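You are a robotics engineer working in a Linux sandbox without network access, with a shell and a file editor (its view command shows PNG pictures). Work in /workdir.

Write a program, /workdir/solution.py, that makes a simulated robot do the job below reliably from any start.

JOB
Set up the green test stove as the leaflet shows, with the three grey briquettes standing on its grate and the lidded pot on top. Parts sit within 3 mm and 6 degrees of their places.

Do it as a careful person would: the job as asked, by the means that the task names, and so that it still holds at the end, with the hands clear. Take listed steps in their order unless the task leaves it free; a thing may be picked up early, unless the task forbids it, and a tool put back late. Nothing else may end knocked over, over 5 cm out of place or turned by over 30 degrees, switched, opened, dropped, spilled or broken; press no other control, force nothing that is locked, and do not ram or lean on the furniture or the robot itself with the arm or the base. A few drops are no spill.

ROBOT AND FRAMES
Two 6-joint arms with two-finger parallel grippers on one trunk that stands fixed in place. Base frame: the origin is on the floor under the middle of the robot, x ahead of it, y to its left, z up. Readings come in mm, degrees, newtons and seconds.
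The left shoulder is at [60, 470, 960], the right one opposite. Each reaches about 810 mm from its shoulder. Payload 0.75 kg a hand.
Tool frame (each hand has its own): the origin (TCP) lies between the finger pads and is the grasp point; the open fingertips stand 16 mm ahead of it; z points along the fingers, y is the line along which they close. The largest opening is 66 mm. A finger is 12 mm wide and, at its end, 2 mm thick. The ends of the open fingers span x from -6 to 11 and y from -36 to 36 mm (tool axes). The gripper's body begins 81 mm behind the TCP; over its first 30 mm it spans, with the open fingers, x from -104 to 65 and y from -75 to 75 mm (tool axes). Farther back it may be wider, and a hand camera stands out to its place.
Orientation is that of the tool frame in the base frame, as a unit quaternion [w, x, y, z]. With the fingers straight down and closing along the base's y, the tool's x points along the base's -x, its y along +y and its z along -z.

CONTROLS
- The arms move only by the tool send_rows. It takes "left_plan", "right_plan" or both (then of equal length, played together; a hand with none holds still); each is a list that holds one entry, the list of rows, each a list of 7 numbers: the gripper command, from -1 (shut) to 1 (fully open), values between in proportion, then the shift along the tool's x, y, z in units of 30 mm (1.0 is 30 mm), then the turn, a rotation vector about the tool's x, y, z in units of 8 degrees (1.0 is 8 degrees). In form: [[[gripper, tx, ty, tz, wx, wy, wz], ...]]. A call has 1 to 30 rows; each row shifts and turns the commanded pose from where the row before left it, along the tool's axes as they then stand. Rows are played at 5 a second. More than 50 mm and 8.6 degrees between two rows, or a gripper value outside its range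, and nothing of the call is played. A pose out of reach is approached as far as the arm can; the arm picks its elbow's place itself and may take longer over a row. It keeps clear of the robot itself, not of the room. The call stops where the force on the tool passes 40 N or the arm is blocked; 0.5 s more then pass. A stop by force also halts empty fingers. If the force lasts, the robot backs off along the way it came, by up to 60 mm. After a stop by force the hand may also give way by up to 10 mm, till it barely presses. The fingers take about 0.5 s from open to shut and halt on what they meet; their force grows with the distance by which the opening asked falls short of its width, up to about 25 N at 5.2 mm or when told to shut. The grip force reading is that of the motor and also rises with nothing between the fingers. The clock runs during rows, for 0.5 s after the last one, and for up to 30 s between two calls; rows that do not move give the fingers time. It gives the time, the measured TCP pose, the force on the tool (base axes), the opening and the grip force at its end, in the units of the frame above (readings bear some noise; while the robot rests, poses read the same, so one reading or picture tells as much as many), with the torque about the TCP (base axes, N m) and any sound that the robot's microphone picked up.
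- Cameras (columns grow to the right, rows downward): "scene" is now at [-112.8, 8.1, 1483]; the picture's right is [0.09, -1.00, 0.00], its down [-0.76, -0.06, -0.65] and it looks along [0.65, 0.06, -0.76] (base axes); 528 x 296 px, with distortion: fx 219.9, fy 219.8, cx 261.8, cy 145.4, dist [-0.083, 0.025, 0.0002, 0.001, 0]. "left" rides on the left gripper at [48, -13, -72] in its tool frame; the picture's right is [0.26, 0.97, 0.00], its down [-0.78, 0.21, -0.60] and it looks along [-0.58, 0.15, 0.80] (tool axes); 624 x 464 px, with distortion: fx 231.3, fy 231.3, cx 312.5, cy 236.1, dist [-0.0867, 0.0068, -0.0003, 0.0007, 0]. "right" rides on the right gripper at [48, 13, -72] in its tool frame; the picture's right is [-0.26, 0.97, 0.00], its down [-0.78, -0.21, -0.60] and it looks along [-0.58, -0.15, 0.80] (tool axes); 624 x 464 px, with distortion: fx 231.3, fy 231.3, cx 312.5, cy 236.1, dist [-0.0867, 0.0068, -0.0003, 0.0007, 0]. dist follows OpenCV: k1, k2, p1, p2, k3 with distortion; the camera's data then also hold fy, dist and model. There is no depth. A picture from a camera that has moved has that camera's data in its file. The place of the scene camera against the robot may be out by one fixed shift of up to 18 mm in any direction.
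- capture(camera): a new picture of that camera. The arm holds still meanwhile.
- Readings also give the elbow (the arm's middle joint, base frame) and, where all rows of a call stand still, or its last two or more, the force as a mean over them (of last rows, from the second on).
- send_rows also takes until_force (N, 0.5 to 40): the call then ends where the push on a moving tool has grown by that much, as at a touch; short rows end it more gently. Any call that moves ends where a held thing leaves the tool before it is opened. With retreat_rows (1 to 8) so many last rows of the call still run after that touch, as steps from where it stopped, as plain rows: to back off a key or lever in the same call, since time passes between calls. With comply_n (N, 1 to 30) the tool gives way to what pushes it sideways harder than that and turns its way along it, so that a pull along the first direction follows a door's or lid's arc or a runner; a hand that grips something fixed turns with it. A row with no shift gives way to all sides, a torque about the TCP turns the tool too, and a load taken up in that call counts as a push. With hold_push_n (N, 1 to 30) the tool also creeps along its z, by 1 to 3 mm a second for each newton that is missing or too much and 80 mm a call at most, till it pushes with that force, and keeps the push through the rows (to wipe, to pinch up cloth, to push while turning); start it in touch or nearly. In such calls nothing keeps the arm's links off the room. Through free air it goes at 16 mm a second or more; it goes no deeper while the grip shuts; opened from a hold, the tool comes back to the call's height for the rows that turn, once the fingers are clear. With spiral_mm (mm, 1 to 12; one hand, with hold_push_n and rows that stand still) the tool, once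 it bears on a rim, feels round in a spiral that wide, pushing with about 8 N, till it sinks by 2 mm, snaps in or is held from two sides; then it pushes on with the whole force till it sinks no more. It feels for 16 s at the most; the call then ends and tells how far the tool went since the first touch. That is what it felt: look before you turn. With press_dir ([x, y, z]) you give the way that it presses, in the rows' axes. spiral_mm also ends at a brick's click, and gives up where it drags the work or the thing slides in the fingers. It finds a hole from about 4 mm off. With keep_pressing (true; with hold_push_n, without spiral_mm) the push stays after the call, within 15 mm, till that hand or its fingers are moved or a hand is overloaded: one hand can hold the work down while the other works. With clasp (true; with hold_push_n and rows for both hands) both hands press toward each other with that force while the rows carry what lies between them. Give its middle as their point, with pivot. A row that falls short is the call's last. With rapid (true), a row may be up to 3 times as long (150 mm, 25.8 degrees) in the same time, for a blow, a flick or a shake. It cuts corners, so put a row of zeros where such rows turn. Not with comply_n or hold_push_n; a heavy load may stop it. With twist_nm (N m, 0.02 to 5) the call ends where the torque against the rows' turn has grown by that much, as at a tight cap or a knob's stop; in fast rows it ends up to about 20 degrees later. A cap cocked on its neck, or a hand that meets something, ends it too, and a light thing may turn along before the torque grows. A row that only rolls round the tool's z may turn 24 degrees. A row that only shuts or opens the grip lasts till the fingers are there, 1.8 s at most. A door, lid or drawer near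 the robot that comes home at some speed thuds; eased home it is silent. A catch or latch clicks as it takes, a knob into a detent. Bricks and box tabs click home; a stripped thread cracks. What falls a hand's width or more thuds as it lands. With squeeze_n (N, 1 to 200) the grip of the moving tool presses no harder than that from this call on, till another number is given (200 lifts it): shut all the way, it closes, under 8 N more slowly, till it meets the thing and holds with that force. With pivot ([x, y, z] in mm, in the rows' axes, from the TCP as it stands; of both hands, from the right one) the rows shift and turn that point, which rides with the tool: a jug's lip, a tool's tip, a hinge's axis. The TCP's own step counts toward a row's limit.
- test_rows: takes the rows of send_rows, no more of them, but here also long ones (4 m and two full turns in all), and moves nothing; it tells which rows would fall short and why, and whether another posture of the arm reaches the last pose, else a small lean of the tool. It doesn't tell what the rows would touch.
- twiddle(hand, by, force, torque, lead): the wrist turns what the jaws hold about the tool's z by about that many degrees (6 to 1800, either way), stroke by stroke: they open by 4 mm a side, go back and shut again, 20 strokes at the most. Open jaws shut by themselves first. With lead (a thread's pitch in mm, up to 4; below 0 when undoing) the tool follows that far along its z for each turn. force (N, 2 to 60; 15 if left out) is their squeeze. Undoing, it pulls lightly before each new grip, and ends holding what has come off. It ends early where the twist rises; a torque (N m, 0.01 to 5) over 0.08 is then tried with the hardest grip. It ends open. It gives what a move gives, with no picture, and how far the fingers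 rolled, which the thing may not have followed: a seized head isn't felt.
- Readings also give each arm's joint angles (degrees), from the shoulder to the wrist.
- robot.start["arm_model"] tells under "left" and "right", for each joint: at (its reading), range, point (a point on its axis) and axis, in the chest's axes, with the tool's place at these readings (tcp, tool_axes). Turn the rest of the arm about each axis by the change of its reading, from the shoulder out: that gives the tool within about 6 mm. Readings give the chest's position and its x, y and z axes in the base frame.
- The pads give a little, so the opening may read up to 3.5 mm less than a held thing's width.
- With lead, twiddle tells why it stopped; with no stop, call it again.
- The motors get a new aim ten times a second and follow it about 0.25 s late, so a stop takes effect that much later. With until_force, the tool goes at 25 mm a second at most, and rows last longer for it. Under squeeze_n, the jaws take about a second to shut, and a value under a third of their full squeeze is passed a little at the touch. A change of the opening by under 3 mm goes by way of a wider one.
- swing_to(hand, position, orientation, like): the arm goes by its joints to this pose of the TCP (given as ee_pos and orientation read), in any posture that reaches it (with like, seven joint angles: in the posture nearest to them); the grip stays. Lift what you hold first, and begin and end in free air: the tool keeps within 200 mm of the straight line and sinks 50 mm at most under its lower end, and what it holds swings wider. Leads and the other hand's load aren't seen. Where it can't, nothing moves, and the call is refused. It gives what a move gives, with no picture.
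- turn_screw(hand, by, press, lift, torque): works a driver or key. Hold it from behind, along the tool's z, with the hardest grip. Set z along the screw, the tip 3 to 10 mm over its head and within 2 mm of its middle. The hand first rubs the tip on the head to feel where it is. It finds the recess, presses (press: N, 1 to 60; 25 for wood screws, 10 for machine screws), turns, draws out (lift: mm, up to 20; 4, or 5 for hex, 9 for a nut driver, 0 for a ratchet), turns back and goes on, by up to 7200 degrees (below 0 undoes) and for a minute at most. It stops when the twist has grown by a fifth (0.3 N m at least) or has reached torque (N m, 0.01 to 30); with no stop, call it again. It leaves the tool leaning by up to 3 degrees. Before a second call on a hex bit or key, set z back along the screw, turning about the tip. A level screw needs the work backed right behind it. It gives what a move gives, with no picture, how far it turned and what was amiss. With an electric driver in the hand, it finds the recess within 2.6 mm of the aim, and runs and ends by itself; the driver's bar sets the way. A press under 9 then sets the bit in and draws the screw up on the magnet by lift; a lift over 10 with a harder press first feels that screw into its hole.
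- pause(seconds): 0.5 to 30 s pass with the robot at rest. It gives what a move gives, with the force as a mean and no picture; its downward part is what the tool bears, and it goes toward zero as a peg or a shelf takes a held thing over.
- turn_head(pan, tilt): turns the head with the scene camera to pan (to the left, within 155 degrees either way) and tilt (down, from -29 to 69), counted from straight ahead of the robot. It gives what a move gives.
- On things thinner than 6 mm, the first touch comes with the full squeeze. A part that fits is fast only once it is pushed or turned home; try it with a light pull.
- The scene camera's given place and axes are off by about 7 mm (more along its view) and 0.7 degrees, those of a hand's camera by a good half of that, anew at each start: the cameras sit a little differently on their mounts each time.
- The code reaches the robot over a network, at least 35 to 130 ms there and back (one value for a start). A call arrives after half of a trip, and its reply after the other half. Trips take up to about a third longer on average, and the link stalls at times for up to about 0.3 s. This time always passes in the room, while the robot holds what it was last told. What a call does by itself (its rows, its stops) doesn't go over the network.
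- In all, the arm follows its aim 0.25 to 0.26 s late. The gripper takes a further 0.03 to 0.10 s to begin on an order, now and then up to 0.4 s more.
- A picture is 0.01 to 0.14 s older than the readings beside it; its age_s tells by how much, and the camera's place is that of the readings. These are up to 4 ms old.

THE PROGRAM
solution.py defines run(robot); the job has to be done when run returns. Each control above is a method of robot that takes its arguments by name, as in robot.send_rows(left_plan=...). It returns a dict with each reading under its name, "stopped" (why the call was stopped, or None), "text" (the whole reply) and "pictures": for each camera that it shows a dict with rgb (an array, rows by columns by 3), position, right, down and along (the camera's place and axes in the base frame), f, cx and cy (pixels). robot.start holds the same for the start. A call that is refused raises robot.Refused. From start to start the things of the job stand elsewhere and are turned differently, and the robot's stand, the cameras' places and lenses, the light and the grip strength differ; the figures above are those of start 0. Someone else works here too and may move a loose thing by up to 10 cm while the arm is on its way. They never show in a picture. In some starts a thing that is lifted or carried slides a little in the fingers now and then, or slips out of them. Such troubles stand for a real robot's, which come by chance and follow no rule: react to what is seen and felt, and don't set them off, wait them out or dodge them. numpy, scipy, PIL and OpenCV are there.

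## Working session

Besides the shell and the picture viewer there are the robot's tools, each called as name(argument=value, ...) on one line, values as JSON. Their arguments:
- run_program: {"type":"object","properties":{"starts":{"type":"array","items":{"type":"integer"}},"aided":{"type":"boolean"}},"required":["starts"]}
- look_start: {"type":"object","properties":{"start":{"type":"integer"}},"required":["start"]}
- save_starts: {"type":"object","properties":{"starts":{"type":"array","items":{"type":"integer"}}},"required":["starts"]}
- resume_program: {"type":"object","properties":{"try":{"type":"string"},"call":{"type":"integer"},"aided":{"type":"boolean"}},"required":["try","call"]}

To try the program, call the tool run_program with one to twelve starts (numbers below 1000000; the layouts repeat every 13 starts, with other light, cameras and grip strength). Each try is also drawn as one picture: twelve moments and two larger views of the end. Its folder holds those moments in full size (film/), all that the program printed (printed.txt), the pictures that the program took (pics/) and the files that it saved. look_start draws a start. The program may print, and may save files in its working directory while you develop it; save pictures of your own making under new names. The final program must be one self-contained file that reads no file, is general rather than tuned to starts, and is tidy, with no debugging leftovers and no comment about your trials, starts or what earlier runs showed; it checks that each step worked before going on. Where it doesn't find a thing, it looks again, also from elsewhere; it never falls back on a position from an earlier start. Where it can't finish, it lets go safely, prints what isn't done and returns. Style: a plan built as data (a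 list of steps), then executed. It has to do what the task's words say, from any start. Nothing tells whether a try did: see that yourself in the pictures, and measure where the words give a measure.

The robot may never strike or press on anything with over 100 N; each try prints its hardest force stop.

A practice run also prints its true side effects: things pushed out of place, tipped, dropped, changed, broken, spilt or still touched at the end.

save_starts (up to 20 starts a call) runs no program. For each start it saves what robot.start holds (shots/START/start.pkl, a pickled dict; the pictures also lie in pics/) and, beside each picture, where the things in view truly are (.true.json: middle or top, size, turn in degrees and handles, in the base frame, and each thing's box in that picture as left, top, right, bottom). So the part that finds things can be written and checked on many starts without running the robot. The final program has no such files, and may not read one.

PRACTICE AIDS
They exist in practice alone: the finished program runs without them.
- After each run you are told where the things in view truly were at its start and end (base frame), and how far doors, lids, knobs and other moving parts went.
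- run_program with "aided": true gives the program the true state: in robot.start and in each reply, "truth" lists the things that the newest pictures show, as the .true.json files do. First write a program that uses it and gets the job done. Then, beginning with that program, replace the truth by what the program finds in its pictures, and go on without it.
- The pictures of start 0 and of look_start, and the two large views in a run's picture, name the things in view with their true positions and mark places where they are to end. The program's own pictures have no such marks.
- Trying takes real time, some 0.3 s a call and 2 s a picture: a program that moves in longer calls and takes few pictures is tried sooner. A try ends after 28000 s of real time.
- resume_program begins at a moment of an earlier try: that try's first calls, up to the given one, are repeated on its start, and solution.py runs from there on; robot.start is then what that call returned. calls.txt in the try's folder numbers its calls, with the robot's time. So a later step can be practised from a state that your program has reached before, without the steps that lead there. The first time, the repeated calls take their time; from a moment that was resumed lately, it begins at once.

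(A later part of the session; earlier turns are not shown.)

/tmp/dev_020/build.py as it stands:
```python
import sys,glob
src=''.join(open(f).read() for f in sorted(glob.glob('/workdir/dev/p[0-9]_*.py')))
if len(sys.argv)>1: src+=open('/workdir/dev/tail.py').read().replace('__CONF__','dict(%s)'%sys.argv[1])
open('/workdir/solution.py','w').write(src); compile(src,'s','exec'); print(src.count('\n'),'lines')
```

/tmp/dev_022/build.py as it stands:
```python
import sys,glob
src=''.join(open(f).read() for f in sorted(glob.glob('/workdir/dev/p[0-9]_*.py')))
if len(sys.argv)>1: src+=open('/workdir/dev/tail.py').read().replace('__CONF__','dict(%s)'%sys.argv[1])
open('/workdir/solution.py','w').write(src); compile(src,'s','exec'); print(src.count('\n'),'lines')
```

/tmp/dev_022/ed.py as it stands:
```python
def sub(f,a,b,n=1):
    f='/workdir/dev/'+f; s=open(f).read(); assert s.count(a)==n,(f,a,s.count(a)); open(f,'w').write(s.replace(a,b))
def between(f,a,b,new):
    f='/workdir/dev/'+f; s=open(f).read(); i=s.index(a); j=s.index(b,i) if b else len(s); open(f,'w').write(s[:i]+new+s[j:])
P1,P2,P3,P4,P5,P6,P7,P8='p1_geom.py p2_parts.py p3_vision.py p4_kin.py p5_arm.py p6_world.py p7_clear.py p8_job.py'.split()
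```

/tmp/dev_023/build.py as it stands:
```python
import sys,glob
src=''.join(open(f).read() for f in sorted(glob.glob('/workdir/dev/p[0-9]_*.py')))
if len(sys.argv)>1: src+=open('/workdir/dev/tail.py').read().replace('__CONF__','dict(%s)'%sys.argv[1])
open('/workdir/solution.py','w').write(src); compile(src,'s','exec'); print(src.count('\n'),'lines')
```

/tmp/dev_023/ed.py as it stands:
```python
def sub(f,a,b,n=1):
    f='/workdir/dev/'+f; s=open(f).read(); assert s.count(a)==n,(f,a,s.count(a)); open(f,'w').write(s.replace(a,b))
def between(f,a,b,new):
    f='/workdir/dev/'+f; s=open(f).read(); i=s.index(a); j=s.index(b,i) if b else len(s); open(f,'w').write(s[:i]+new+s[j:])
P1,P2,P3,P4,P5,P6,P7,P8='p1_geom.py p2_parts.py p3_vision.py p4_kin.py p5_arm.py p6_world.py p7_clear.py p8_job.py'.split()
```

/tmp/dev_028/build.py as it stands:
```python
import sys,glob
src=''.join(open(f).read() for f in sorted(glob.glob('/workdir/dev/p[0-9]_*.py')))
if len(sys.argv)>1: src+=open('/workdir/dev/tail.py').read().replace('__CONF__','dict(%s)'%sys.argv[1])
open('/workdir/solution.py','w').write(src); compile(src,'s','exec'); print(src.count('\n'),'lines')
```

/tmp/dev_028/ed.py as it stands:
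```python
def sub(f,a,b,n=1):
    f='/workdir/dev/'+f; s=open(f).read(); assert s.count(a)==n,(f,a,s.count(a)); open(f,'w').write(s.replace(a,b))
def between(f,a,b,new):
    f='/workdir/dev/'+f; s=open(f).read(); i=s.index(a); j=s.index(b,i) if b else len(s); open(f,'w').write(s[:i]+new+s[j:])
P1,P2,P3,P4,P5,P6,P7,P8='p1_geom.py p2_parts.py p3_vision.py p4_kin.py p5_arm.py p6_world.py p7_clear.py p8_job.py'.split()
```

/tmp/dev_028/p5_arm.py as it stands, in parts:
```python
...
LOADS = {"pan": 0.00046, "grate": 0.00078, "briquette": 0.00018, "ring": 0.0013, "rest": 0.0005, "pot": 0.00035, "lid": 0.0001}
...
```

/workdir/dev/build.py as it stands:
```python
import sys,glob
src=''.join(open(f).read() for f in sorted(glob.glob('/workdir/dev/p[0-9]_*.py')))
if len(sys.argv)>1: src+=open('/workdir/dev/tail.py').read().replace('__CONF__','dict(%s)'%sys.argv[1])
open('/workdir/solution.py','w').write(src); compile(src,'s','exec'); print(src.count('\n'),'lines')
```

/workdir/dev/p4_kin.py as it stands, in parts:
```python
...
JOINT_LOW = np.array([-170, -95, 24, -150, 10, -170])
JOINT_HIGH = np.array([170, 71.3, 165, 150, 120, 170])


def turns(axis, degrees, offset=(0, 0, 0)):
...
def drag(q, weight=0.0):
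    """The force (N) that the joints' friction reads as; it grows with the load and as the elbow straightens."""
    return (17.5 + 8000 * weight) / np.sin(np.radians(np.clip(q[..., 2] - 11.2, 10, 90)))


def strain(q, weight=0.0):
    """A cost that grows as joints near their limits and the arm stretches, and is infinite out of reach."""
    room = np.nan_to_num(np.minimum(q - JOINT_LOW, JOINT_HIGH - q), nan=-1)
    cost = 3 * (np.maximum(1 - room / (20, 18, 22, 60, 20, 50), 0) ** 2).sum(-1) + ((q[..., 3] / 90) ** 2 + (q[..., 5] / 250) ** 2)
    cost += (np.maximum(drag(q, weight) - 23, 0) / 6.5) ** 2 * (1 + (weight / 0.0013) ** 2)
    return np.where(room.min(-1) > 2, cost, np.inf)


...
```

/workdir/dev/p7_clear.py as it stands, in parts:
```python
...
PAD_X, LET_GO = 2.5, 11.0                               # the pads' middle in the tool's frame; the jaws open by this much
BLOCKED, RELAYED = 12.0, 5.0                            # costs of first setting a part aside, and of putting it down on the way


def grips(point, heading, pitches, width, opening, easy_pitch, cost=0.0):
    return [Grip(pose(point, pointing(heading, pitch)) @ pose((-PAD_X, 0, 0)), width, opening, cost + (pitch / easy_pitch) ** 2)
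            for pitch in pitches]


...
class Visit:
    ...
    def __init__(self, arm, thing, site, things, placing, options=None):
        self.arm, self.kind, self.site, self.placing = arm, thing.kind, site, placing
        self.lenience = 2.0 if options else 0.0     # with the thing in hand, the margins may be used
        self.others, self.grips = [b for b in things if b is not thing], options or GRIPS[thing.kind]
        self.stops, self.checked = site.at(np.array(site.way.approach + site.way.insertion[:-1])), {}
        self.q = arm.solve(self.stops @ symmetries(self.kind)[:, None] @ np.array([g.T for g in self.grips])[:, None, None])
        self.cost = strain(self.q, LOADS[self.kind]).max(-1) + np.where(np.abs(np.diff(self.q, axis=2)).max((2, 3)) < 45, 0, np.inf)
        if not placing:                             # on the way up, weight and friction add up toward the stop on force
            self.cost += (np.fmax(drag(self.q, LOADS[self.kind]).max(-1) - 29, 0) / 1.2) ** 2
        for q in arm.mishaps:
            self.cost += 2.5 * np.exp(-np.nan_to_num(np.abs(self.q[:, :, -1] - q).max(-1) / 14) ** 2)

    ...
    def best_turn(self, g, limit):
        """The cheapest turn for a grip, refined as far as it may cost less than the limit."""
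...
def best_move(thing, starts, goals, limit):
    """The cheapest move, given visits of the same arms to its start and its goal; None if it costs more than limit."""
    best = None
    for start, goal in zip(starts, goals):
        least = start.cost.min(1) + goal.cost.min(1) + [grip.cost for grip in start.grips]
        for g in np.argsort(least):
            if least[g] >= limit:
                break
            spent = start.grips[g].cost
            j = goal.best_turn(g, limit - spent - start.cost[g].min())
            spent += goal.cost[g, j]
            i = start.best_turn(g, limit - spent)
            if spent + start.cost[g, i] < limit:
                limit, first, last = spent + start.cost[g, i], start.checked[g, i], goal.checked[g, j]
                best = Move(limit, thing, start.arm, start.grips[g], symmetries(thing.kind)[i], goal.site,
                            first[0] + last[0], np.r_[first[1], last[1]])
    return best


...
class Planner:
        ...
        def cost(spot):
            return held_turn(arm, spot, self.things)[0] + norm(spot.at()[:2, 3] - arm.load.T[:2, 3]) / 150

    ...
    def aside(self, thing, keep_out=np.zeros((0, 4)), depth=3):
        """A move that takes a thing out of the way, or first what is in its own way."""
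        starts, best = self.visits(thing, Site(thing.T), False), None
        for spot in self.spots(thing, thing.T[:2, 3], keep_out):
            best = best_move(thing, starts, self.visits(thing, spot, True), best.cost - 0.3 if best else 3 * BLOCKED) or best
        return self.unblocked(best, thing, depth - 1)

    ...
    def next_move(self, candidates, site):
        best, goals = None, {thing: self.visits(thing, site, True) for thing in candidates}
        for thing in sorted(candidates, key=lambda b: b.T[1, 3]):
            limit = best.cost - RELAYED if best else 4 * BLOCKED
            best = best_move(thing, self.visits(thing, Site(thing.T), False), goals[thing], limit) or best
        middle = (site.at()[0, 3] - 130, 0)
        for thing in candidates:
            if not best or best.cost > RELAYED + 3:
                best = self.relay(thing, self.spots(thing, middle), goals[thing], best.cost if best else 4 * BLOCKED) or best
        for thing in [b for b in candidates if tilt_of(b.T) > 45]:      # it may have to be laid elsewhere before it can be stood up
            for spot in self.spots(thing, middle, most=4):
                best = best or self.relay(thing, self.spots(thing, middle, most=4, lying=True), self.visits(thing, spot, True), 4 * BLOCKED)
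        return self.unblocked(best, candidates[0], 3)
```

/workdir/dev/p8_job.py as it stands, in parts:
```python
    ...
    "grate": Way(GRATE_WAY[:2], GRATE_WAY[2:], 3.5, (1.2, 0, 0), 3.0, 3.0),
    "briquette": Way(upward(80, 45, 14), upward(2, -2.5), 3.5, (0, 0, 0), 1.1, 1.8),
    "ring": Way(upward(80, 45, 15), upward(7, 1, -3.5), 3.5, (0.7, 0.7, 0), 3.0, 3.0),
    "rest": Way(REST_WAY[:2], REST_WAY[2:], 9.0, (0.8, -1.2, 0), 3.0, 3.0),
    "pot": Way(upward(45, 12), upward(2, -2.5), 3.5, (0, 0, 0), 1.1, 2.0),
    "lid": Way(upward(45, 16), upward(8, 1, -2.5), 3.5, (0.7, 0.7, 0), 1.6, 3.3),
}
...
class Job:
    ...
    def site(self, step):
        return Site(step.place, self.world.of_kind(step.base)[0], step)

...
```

```bash
cd /workdir && grep -v "jaws\|aim\|weight\|again\|no way" runs/030_start43/diag.txt | cut -c1-170 | head -20; export OMP_NUM_THREADS=1; python3 dev/t10.py "" 0 1 2 3 4 5 > /tmp/r.txt & python3 dev/t10.py "" 6 7 8 9 10 11 12 > /tmp/r2.txt; wait; cat /tmp/r.txt /tmp/r2.txt | sed 's/ br:[^ ]*//g; s/ re:[^ ]*//g; s/ gr:[^ ]*//g'
```

```text
 409    0 STEP set the third pot rest in its notch
 409    0 PICK rest [443.9 -56.  757.7] right pitch 75 w 38 cost 7.6 to goal
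 414  761 TRUTH grey test briquette [493.0, 77.0, 839.0] -121.0 tilt 0
 414  761 TRUTH grey test briquette [529.0, 44.0, 839.0] -162.0 tilt 0
 414  761 TRUTH black pot rest [542.0, 92.0, 885.0] -136.0 tilt 0
 414  761 TRUTH black pot rest [440.0, 66.0, 885.0] -16.0 tilt 0
 414  761   look right st75 ri86 pa84 li78 po91 re83 re85
 416  764   look right st72 ri88 pa64 li76 po85 re100 re84
 422  771   look right st63 ri93 pa42! li85 po54 re78
 424  775   look right st72 ri92 li79 po88 RE79 | slid [-1.1 -0.3 -0.   0.  -1.2  0.5] tilt 91.3 true 90
 427  784   look right st72 ri91 pa86 li99 po91 gr14! br61 br40! RE79 | slid [-5.8 -0.9  0.9 -0.6 -0.9  1.6] tilt 1.4 true 2 off [-0.9  1.5 56.2]
 429  788   look right st66 ri88 pa93 li91 po89 br58 br60 re97 RE83 | slid [-5.8 -0.9  0.9 -0.6 -0.9  1.6] tilt 7.8 true 8 off [ 0.8 -2.6 30. ]
 436  800   look right st72 ri85 pa85 li90 po88 br63 re86 RE83 | slid [-7.4 -0.7 -4.  -0.6 -8.7  1.7] tilt 7.1 true 7 off [ 0.8 -0.  -0.6]
 436  800   insert rest True [ 0.8 -0.  -0.6]
 440  805 TRUTH black pot rest [515.0, -10.0, 885.0] 106.0 tilt 0
 440  805   look right st68 ri90 pa95 li100 po90 gr7! br45! br76 br52 re68
 440  805 PUT rest [ 0.8 -0.1  0.1] true [ 1.7 -0.3  1. ] tilt 0 fwd/left bel [0.2 0.7] true [-0.1  1.7]
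 440  805 STEP set the pot on the rests
 440  805 TROUBLE could not set the pot on the rests
 442  839 END 154 s real, 30 s cpu
0  pa:R15/7[139|58,54] ri:R20/17[87|95,33]>(325,-30) ri:L20/7[82|85,36] po:L35/5[57|86,54] li:R60/5[61|55,61] 6s
1  pa:R20/3[129|65,51] ri:R20/17[83|95,35]>(325,-30) ri:L20/7[82|85,36] po:L20/2[60|75,49] li:R50/5[63|46,58] 5s
2  pa:R20/4[126|65,51] ri:R10/19[86|96,32]>(335,-70) ri:L30/10[80|94,39] po:L30/4[60|64,51] li:R60/5[72|55,57] 13s
3  pa:R20/4[137|75,47] ri:R45/16[105|70,39] po:L10/1[67|72,44] li:R50/3[65|59,57] 9s
4  pa:R20/3[95|70,49] ri:R50/20[96|68,42] po:NONE li:R50/4[64|51,57] 6s
5  pa:R15/6[123|58,54] ri:R20/19[79|96,37]>(325,-30) ri:L20/7[82|85,36] po:L10/4[63|52,46] li:R60/5[73|55,56] 5s
6  pa:R15/10[118|47,60] ri:R20/15[84|95,35]>(275,0) ri:L10/4[90|96,30] po:L0/1[70|66,42] li:R60/5[72|54,57] 6s
7  pa:R20/3[130|65,51] ri:R20/17[84|95,35]>(325,-30) ri:L20/7[82|85,36] po:L40/6[60|55,53] li:R60/5[67|55,59] 5s
8  pa:R30/12[132|47,62] ri:R35/25[78|97,41]>(375,-15) ri:L20/8[80|84,37] po:L35/6e[64|104,50] li:R50/11[52|77,63]>(375,-30) li:L20/1[68|62,48] 18s
9  pa:R20/4[71|65,51] ri:R20/20[82|93,36]>(355,-45) ri:L30/9[83|93,38] po:L35/5e[61|106,52] li:R60/5[64|55,60] 7s
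10  pa:R20/4[88|65,51] ri:R10/16[83|89,34]>(325,-30) ri:L20/7[82|85,36] po:L45/7[60|58,55] li:R60/5[64|55,60] 5s
11  pa:R20/4[137|89,39] ri:R35/12[113|74,35] po:L25/4e[59|96,50] li:R40/2[69|62,52] 4s
12  pa:L25/9[67|81,50]>(355,-60) pa:R25/3[74|60,54] ri:R30/23[82|97,38]>(375,-30) ri:L30/9[83|82,37] po:NONE li:R60/7[61|46,61] 6s
```

```bash
cd /workdir && cat > /tmp/e.py <<'E'
exec(open('dev/ed.py').read())
between(P7,"        if not placing:                             # on the way up","        for q in arm.mishaps",'''        if not placing:                             # on the way up, weight and friction add up toward the stop on force
            self.cost += 2.5 * np.fmax(drag(self.q, LOADS[self.kind]).max(-1) - 29, 0) * (LOADS[self.kind] / HEAVY) ** 2
''')
sub(P4,"(1 + (weight / 0.0013) ** 2)","(1 + (weight / HEAVY) ** 2)")
sub(P4,"JOINT_HIGH = np.array([170, 71.3, 165, 150, 120, 170])\n","JOINT_HIGH = np.array([170, 71.3, 165, 150, 120, 170])\nHEAVY = 0.0013                  # a load near the payload, in degrees of shoulder sag per mm of lever\n")
sub(P7,"4 * BLOCKED","HOPELESS",3)
sub(P7,"3 * BLOCKED","HOPELESS")
sub(P7,"BLOCKED, RELAYED = 12.0, 5.0                            # costs of first setting a part aside, and of putting it down on the way\n",
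"BLOCKED, RELAYED = 12.0, 5.0                            # costs of first setting a part aside, and of putting it down on the way\nHOPELESS = 80.0                                         # no move is tried at a higher cost\n")
E
python3 /tmp/e.py; export OMP_NUM_THREADS=1; python3 dev/t10.py "" 0 1 2 3 4 5 > /tmp/r.txt & python3 dev/t10.py "" 6 7 8 9 10 11 12 > /tmp/r2.txt; wait; cat /tmp/r.txt /tmp/r2.txt | sed 's/ br:[^ ]*//g; s/ re:[^ ]*//g; s/ gr:[^ ]*//g;s/ li:[^ ]*//g;s/ pa:[^ ]*//g'
```

```text
0  ri:R20/18[87|95,33]>(325,-30) ri:L20/8[82|85,36] po:L35/5[57|86,54] 5s
1  ri:R20/19[84|96,35]>(325,-30) ri:L20/8[82|85,36] po:L20/2[60|75,49] 5s
2  ri:R10/19[86|87,32]>(355,-45) ri:L30/9[84|94,37] po:L30/4[60|64,51] 12s
3  ri:R45/16[105|70,39] po:L10/1[67|72,44] 8s
4  ri:R50/20[96|68,42] po:L55/26[38|83,68] 5s
5  ri:R30/20[88|105,35]>(325,-30) ri:L20/8[82|85,36] po:L10/4[63|52,46] 4s
6  ri:R20/15[84|95,35]>(275,0) ri:L10/4[90|96,30] po:L0/1[70|66,42] 6s
7  ri:R20/18[86|96,34]>(325,-30) ri:L20/8[82|85,36] po:L40/6[60|55,53] 5s
8  ri:R40/26[83|100,40]>(375,-15) ri:L30/8[87|90,35] po:L35/6e[64|104,50] 17s
9  ri:R50/21[96|65,43] po:L35/5e[61|106,52] 6s
10  ri:R20/18[91|95,31]>(325,-30) ri:L20/8[82|85,36] po:L45/7[60|58,55] 5s
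11  ri:R35/12[113|74,35] po:L25/4e[59|96,50] 3s
12  ri:R30/24[82|97,38]>(375,-30) ri:L30/10[84|83,37] po:L35/28[37|62,62]>(380,-15) po:L20/1[78|63,40] 6s
```

```bash
cd /workdir && tail -3 runs/030_start43/calls.txt; python3 dev/build.py "resume=('030_start43',440)"
```

```text
440 805.0 s capture
441 834.8 s send_rows
442 838.6 s send_rows
1951 lines
```

resume_program(try="030_start43", call=440, aided=true)

```text
start 43: the program ran to its end; ended at 1014 s after 129 calls; force stops 7, the hardest at 40 N; side effects: none; picture: runs/031_start43/film.png
truly, at the start (base frame, mm): silver ash pan middle [384.0, -299.0, 764.0], turned 178.0 degrees; black grate middle [533.0, 225.0, 774.0], turned -94.0 degrees; grey test briquette middle [472.0, -263.0, 783.0], turned -77.0 degrees; grey test briquette middle [575.0, -261.0, 783.0], turned -83.0 degrees; grey test briquette middle [539.0, -326.0, 783.0], turned -106.0 degrees; clay fire ring middle [533.0, -157.0, 787.0], turned 88.0 degrees; black pot rest middle [352.0, 7.0, 770.0], turned 97.0 degrees; black pot rest middle [359.0, 170.0, 770.0], turned -53.0 degrees; black pot rest middle [418.0, 193.0, 770.0], turned 55.0 degrees; silver test pot middle [741.0, 145.0, 780.0], turned -39.0 degrees; silver pot lid middle [688.0, -268.0, 768.0], turned -173.0 degrees; green stove body middle [500.0, 50.0, 785.0], turned -45.0 degrees; pink serving spoon middle [697.0, -13.0, 757.0], turned 166.0 degrees
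truly, at the end (base frame, mm): silver ash pan middle [482.0, 32.0, 770.0], turned -45.0 degrees; black grate middle [501.0, 51.0, 824.0], turned -165.0 degrees; grey test briquette middle [482.0, 33.0, 839.0], turned -135.0 degrees; clay fire ring middle [500.0, 50.0, 849.0], turned 76.0 degrees; black pot rest middle [516.0, -9.0, 885.0], turned 106.0 degrees; black pot rest middle [543.0, 93.0, 885.0], turned -136.0 degrees; black pot rest middle [441.0, 66.0, 885.0], turned -14.0 degrees; silver test pot middle [502.0, 49.0, 935.0], turned -44.0 degrees; silver pot lid middle [501.0, 49.0, 976.0], turned -170.0 degrees; stove leaflet middle [474.0, 515.0, 883.0], turned -90.0 degrees
set the pot on the rests: the left arm stopped in row 3 (left hand): the force on the tool passed its limit at 40 N (the readings are from after the stop); the commanded pose is now the measured one
```

```bash
cd /workdir && grep -v "jaws\|weight\|again\|TRUTH" runs/031_start43/diag.txt | cut -c1-170 | head -50
```

```text
 440    0 STEP set the pot on the rests
 440    0 PICK pot [755.2 157.3 750.1] left pitch 55 w 2 cost 23.3 to goal
 447  828   look left li73 po91
 449  830   look left li67 po83
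 451  834 STOPPED stopped in row 3 (left hand): the force on the tool passed its limit at 40  [40, 101]
 451  834 TROUBLE the left arm stopped in row 3 (left hand): the force on the tool passed its limit at 40 N (the readings are from after the stop); the commanded pose is 
 458  841   unsure pot 143
 458  841   look left li69 po65
 459  843 STOPPED stopped in row 5 (left hand): the force on the tool passed its limit at 40  [42, 101]
 459  843 TROUBLE the left arm stopped in row 5 (left hand): the force on the tool passed its limit at 40 N (the readings are from after the stop); the commanded pose is 
 462  847   look left li73 PO75 | slid [-0.1 -1.2 -1.   0.1  0.  -1.5] tilt 1.6 true 1
 463  848 STOPPED stopped in row 3 (left hand): the force on the tool passed its limit at 40  [42, 101]
 463  848 TROUBLE the left arm stopped in row 3 (left hand): the force on the tool passed its limit at 40 N (the readings are from after the stop); the commanded pose is 
 465  850 STOPPED stopped in row 3 (left hand): the force on the tool passed its limit at 40  [43, 101]
 465  850 TROUBLE the left arm stopped in row 3 (left hand): the force on the tool passed its limit at 40 N (the readings are from after the stop); the commanded pose is 
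 467  852 STOPPED stopped in row 3 (left hand): the force on the tool passed its limit at 40  [44, 101]
 467  852 TROUBLE the left arm stopped in row 3 (left hand): the force on the tool passed its limit at 40 N (the readings are from after the stop); the commanded pose is 
 469  854 STOPPED stopped in row 3 (left hand): the force on the tool passed its limit at 40  [45, 101]
 469  854 TROUBLE the left arm stopped in row 3 (left hand): the force on the tool passed its limit at 40 N (the readings are from after the stop); the commanded pose is 
 471  856 STOPPED stopped in row 3 (left hand): the force on the tool passed its limit at 40  [46, 101]
 471  856 TROUBLE the left arm stopped in row 3 (left hand): the force on the tool passed its limit at 40 N (the readings are from after the stop); the commanded pose is 
 474  862   look left ri95 li91 PO76 br80 re60 | slid [ 0.1 -1.2 -0.7  0.4  0.  -1.7] tilt 0.6 true 1 off [-1.2 -1.1 43.8]
 477  866   look left ri90 li90 PO85 br86 br44! re74 | slid [ 0.1 -1.2 -0.7  0.4  0.  -1.7] tilt 0.4 true 2 off [-2.1  0.1  9.5]
 479  870     aim [ 0. -0.  2.] at [-0.2 -0.3  3.5] q [26. 89.]
 480  871     aim [ 0.  -0.  -2.5] at [ 1.9 -1.   2.1] q [26. 89.]
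 481  871   look left ri88 li89 PO80 br80 br54 re93 | slid [-1.   0.8  1.7  0.1 -0.7  1.4] tilt 2.9 true 3 off [3.2 1.2 1.6]
 481  871   insert pot True [3.2 1.2 1.6]
 485  877   look left ri90 li90 PO83 br78 br47 re81 | slid [-0.1 -0.1  2.2 -0.3 -0.9  0.1] tilt 1.1 true 1 off [-2.8 -1.5 11.3]
 487  881     aim [-1.6 -0.6  2. ] at [-0.8 -0.6  1.7] q [25. 89.]
 488  883     aim [-1.6 -0.6 -2.5] at [-0.7 -1.4 -0.1] q [25. 89.]
 489  883   look left ri92 li91 PO76 br59 re48 re95 | slid [-0.4 -0.7 -1.5  0.1  0.1 -0.9] tilt 1.4 true 1 off [-4.2 -2.6  1.9]
 489  883   insert pot True [-4.2 -2.6  1.9]
 492  887   look left ri88 li91 PO76 br49 re70 | slid [ 0.1 -1.2 -1.4  0.8 -0.1 -1.4] tilt 1.1 true 2 off [ 0.1 -0.9 13. ]
 497  895     aim [0.5 0.7 2. ] at [ 0.6 -0.2  3.3] q [26. 88.]
 498  896     aim [ 0.5  0.7 -2.5] at [2.8 0.3 2.8] q [26. 88.]
 499  896   look left ri86 li90 PO79 br81 br42! re80 | slid [-1.4  1.2  2.   1.1 -0.9  2.7] tilt 3.5 true 3 off [5.4 3.  1.9]
 499  896   insert pot True [5.4 3.  1.9]
 503  902   look left ri95 li91 PO83 br55 br57 re98 | slid [-0.4 -0.1  2.7  0.9 -1.3  0.8] tilt 1.4 true 1 off [-4.  -2.7  8.6]
 507  908     aim [-2.2 -0.8  2. ] at [-1.7  0.3  3.4] q [26. 88.]
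 508  910     aim [-2.2 -0.8 -2.5] at [-1.8 -1.1  0.1] q [26. 88.]
 509  910   look left ri87 li89 PO77 br65 re76 re95 | slid [-1.   0.4  2.5  0.6 -1.4  1.4] tilt 0.8 true 1 off [-2.5 -0.9  0.2]
 509  910   insert pot True [-2.5 -0.9  0.2]
 511  913   look left ri86 li91 PO80 br81 br51 re77 | slid [-0.6 -0.1  3.1  1.4 -1.7  1.4] tilt 0.5 true 0 off [-1.5 -1.3 13.5]
 513  917     aim [-1.  -0.3  2. ] at [-1.2 -0.9  3.6] q [26. 87.]
 514  918     aim [-1.  -0.3 -2.5] at [ 0.8 -1.   3.2] q [26. 87.]
 515  918   look left ri86 li90 PO84 br55 br57 re98 | slid [-0.9  0.2  4.1  1.4 -3.6  1.9] tilt 2.7 true 3 off [ 1.2 -0.7  2.3]
 515  918   insert pot True [ 1.2 -0.7  2.3]
 519  925   look left li90 po70 re91
 519  925 PUT pot [2.9 0.5 0.7] true [ 2.2 -0.8  1. ] tilt 0 fwd/left bel [ 0.6 -2.8] true [ 1.9 -1.2]
 519  925 REGAIN pot [512.7  58.9 906.4]
```

```bash
cd /workdir && cat > dev/s8.py <<'E'
# s8.py runs kinds: insertion offsets by grip
import glob,re,sys,numpy as np,collections
R=collections.defaultdict(list)
for run in sys.argv[1].split(','):
  for f in sorted(glob.glob('runs/%s_*/diag.txt'%run)):
    for l in open(f):
        w=l.split()
        if len(w)>3 and w[2]=='PICK': tag=re.findall(r'(left|right) pitch',l)[0][0].upper()+re.findall(r'pitch (\d+)',l)[0]+'w'+re.findall(r' w (\d+)',l)[0]; ins=[]
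        if len(w)>3 and w[2]=='insert' and w[3]!='table': v=np.array(re.findall(r'\[(.*?)\]',l)[0].split(),float); ins.append('%.1f'%np.hypot(*v[:2]) if w[4]=='True' else 'x')
        if len(w)>3 and w[2]=='PUT' and 'fwd' in l: R[w[3]].append((tag,f.split('start')[1][:-9],ins,re.findall(r'true \[ ?([-\d.]+)',l)[0]))
for k in sys.argv[2:]: print(k,' | '.join('%s #%s %s >%s'%(t,s,','.join(i),e) for t,s,i,e in sorted(R[k])))
E
python3 dev/s8.py 023,028 pot lid ring
```

```text
pot L0w2 #29 0.3 >1.4 | L0w2 #32 1.2,1.0 >1.4 | L0w2 #33 1.3,0.9 >2.2 | L0w2 #45 1.0 >2. | L10w2 #38 2.2,1.3,0.2 >2. | L10w2 #42 0.0 >1.4 | L10w2 #44 0.4 >1. | L10w2 #44 1.1 >2.2 | L10w2 #50 3.1,0.2 >1.4 | L20w2 #30 0.4 >1. | L20w2 #40 0.8 >0. | L20w2 #41 2.4,0.9 >3.2 | L20w2 #51 2.2,2.0,0.6 >2.2 | L35w2 #36 1.4,0.9 >1. | L35w2 #39 1.3,1.1,1.0 >1. | L35w2 #46 1.2,1.4,1.5,0.4 >1. | L35w30 #35 1.3,0.8 >2.2
lid L30w22 #44 1.9 >1.4 | R40w22 #50 0.3 >1. | R50w22 #29 1.5 >1. | R50w22 #30 1.5 >1. | R50w22 #36 1.9 >1.4 | R50w22 #39 1.0 >1.4 | R50w22 #40 1.7 >1.4 | R50w22 #42 2.1 >1. | R50w22 #44 2.6 >1.4 | R60w22 #32 1.3 >2.2 | R60w22 #33 1.3 >1. | R60w22 #38 1.4 >2. | R60w22 #41 2.1 >2. | R60w22 #45 1.2 >1.4 | R60w22 #46 0.6 >1.4 | R60w22 #51 1.3 >1.
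ring L0w10 #31 0.3 >0. | L0w10 #33 0.7 >0. | L0w10 #36 1.0 >1. | L10w10 #32 1.1 >1.4 | L10w10 #35 0.4 >1. | L10w10 #38 0.8 >1. | L20w10 #39 0.4 >0. | L20w10 #40 2.1 >1. | L20w10 #44 0.7 >1.4 | L20w10 #46 1.0 >1. | L20w10 #48 0.7 >1.4 | L20w10 #51 0.4 >1. | L30w10 #28 0.8 >1.4 | L30w10 #41 1.1 >1. | L30w10 #42 1.1 >1. | L30w10 #45 0.5 >1. | R30w10 #29 0.4 >1.4 | R30w10 #50 x,x,1.1 >1.4 | R40w10 #30 1.0 >0. | R50w10 #43 x,x,0.8 >1.
```

```bash
cd /workdir && cat > /tmp/e.py <<'E'
exec(open('dev/ed.py').read())
sub(P7,'''        least = start.cost.min(1) + goal.cost.min(1) + [grip.cost for grip in start.grips]
''','''        holds = np.array([grip.cost for grip in start.grips]) * (2.2 if goal.site.step else 1)     # fitting needs a good hold
        least = start.cost.min(1) + goal.cost.min(1) + holds
''')
sub(P7,'''            spent = start.grips[g].cost
            j = goal.best_turn(g, limit - spent - start.cost[g].min())
            spent += goal.cost[g, j]
''','''            j = goal.best_turn(g, limit - holds[g] - start.cost[g].min())
            spent = holds[g] + goal.cost[g, j]
''')
sub(P8,"(0, 0, 0), 1.1, 2.0),","(0, 0, 0), 1.1, 1.8),")
sub(P8,"(0.7, 0.7, 0), 1.6, 3.3),","(0.7, 0.7, 0), 2.0, 3.3),")
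E
python3 /tmp/e.py; export OMP_NUM_THREADS=1; python3 dev/t10.py "" 0 1 2 3 4 5 > /tmp/r.txt & python3 dev/t10.py "" 6 7 8 9 10 11 12 > /tmp/r2.txt; wait; cat /tmp/r.txt /tmp/r2.txt | sed 's/\[[^]]*\]//g; s/>([^)]*)/>/g'
```

```text
0  br:R0/0> pa:R15/9 gr:L20/2 br:R50/7 br:R40/4 br:L40/5 ri:R20/20> ri:L20/10 re:L20/6e re:L20/4 re:L30/7 po:L35/8 li:R50/8 7s
1  br:R10/0> pa:R20/3 gr:L20/2 br:L10/1 br:R40/4 br:R0/7> br:L10/1 ri:R20/21> ri:L20/10 re:L10/6e re:L0/2 re:L30/4 po:L20/3 li:R50/8 5s
2  br:R0/0> re:R10/0> pa:R20/4 gr:L20/2 br:R50/7 br:R40/5 br:R0/7> br:L10/1 ri:R10/24> ri:L30/14 re:L20/6e re:L20/3 re:L30/5 po:L30/6 li:R50/8 10s
3  re:R0/0> pa:R20/4 gr:L20/2 br:R40/5 br:R30/3 br:R0/7> br:L10/1 ri:R0/24> ri:L30/15 re:L10/2 re:L0/2 re:R0/8> re:L20/3 po:L0/1 li:R50/6 8s
4  pa:R20/3 gr:L30/4 br:R50/7 br:R40/4 br:R10/8> br:L20/2 ri:R45/32 re:L30/8e re:L20/4 re:L0/18> re:R50/12e po:L55/33 li:R50/6 4s
5  br:R10/1> pa:R15/8 gr:L20/2 br:L30/2 br:R40/5 br:R0/7> br:L10/1 ri:R30/23> ri:L20/10 re:L20/6 re:L0/2 re:L30/4 po:L10/5 li:R50/8 6s
6  pa:R0/11> pa:R20/4 gr:L10/1 br:R0/6> br:L0/0 br:R40/6 br:R0/7> br:L10/1 ri:R20/15> ri:L0/4 re:L10/3 re:L10/3 re:L10/2 po:L0/1 li:R30/7> li:L0/0 7s
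7  br:R10/0> pa:R20/3 gr:L20/2 br:L10/1 br:R40/4 br:R0/7> br:L10/1 ri:R20/21> ri:L20/10 re:L30/6 re:L0/4 re:L30/5 po:L40/10 li:R50/8 6s
8  br:R0/0> br:R10/1> re:L0/0> pa:R30/12 gr:L20/3 br:L40/4 br:R0/6> br:L10/1 br:R10/7> br:L10/1 ri:R40/30> ri:L20/12 re:L20/6e re:L0/2 re:L30/5 po:L35/11e li:R50/11> li:L20/1 16s
9  re:R10/1> pa:R20/4 gr:L20/2 br:R50/7 br:R40/5 br:R0/7> br:L10/1 ri:R20/27> ri:L30/14 re:L20/6e re:L10/2 re:L30/7 po:L35/10e li:R50/8 7s
10  br:R0/1> pa:R20/4 gr:L20/2 br:R50/7 br:R40/5 br:L40/8 ri:R20/20> ri:L20/10 re:L30/6 re:L10/5 re:L30/5 po:L40/11 li:R50/8 5s
11  pa:R20/4 gr:L20/2 br:R30/3 br:R20/2 br:R0/7> br:L10/1 ri:R30/17 re:L10/7 re:L10/2 re:L30/4 po:L25/9e li:R40/4 4s
12  pa:L25/9> pa:R25/3 gr:L30/4 br:R0/7> br:L20/2 br:R50/7 br:R10/7> br:L10/2 ri:R30/29> ri:L30/15 re:L20/7e re:L10/2 re:L40/7 po:L35/29> po:L20/2 li:R40/9> li:L30/2 5s
```

```bash
cd /workdir && python3 dev/build.py "" && rm -rf /tmp/dev_032 && cp -r dev /tmp/dev_032
```

```text
1951 lines
```

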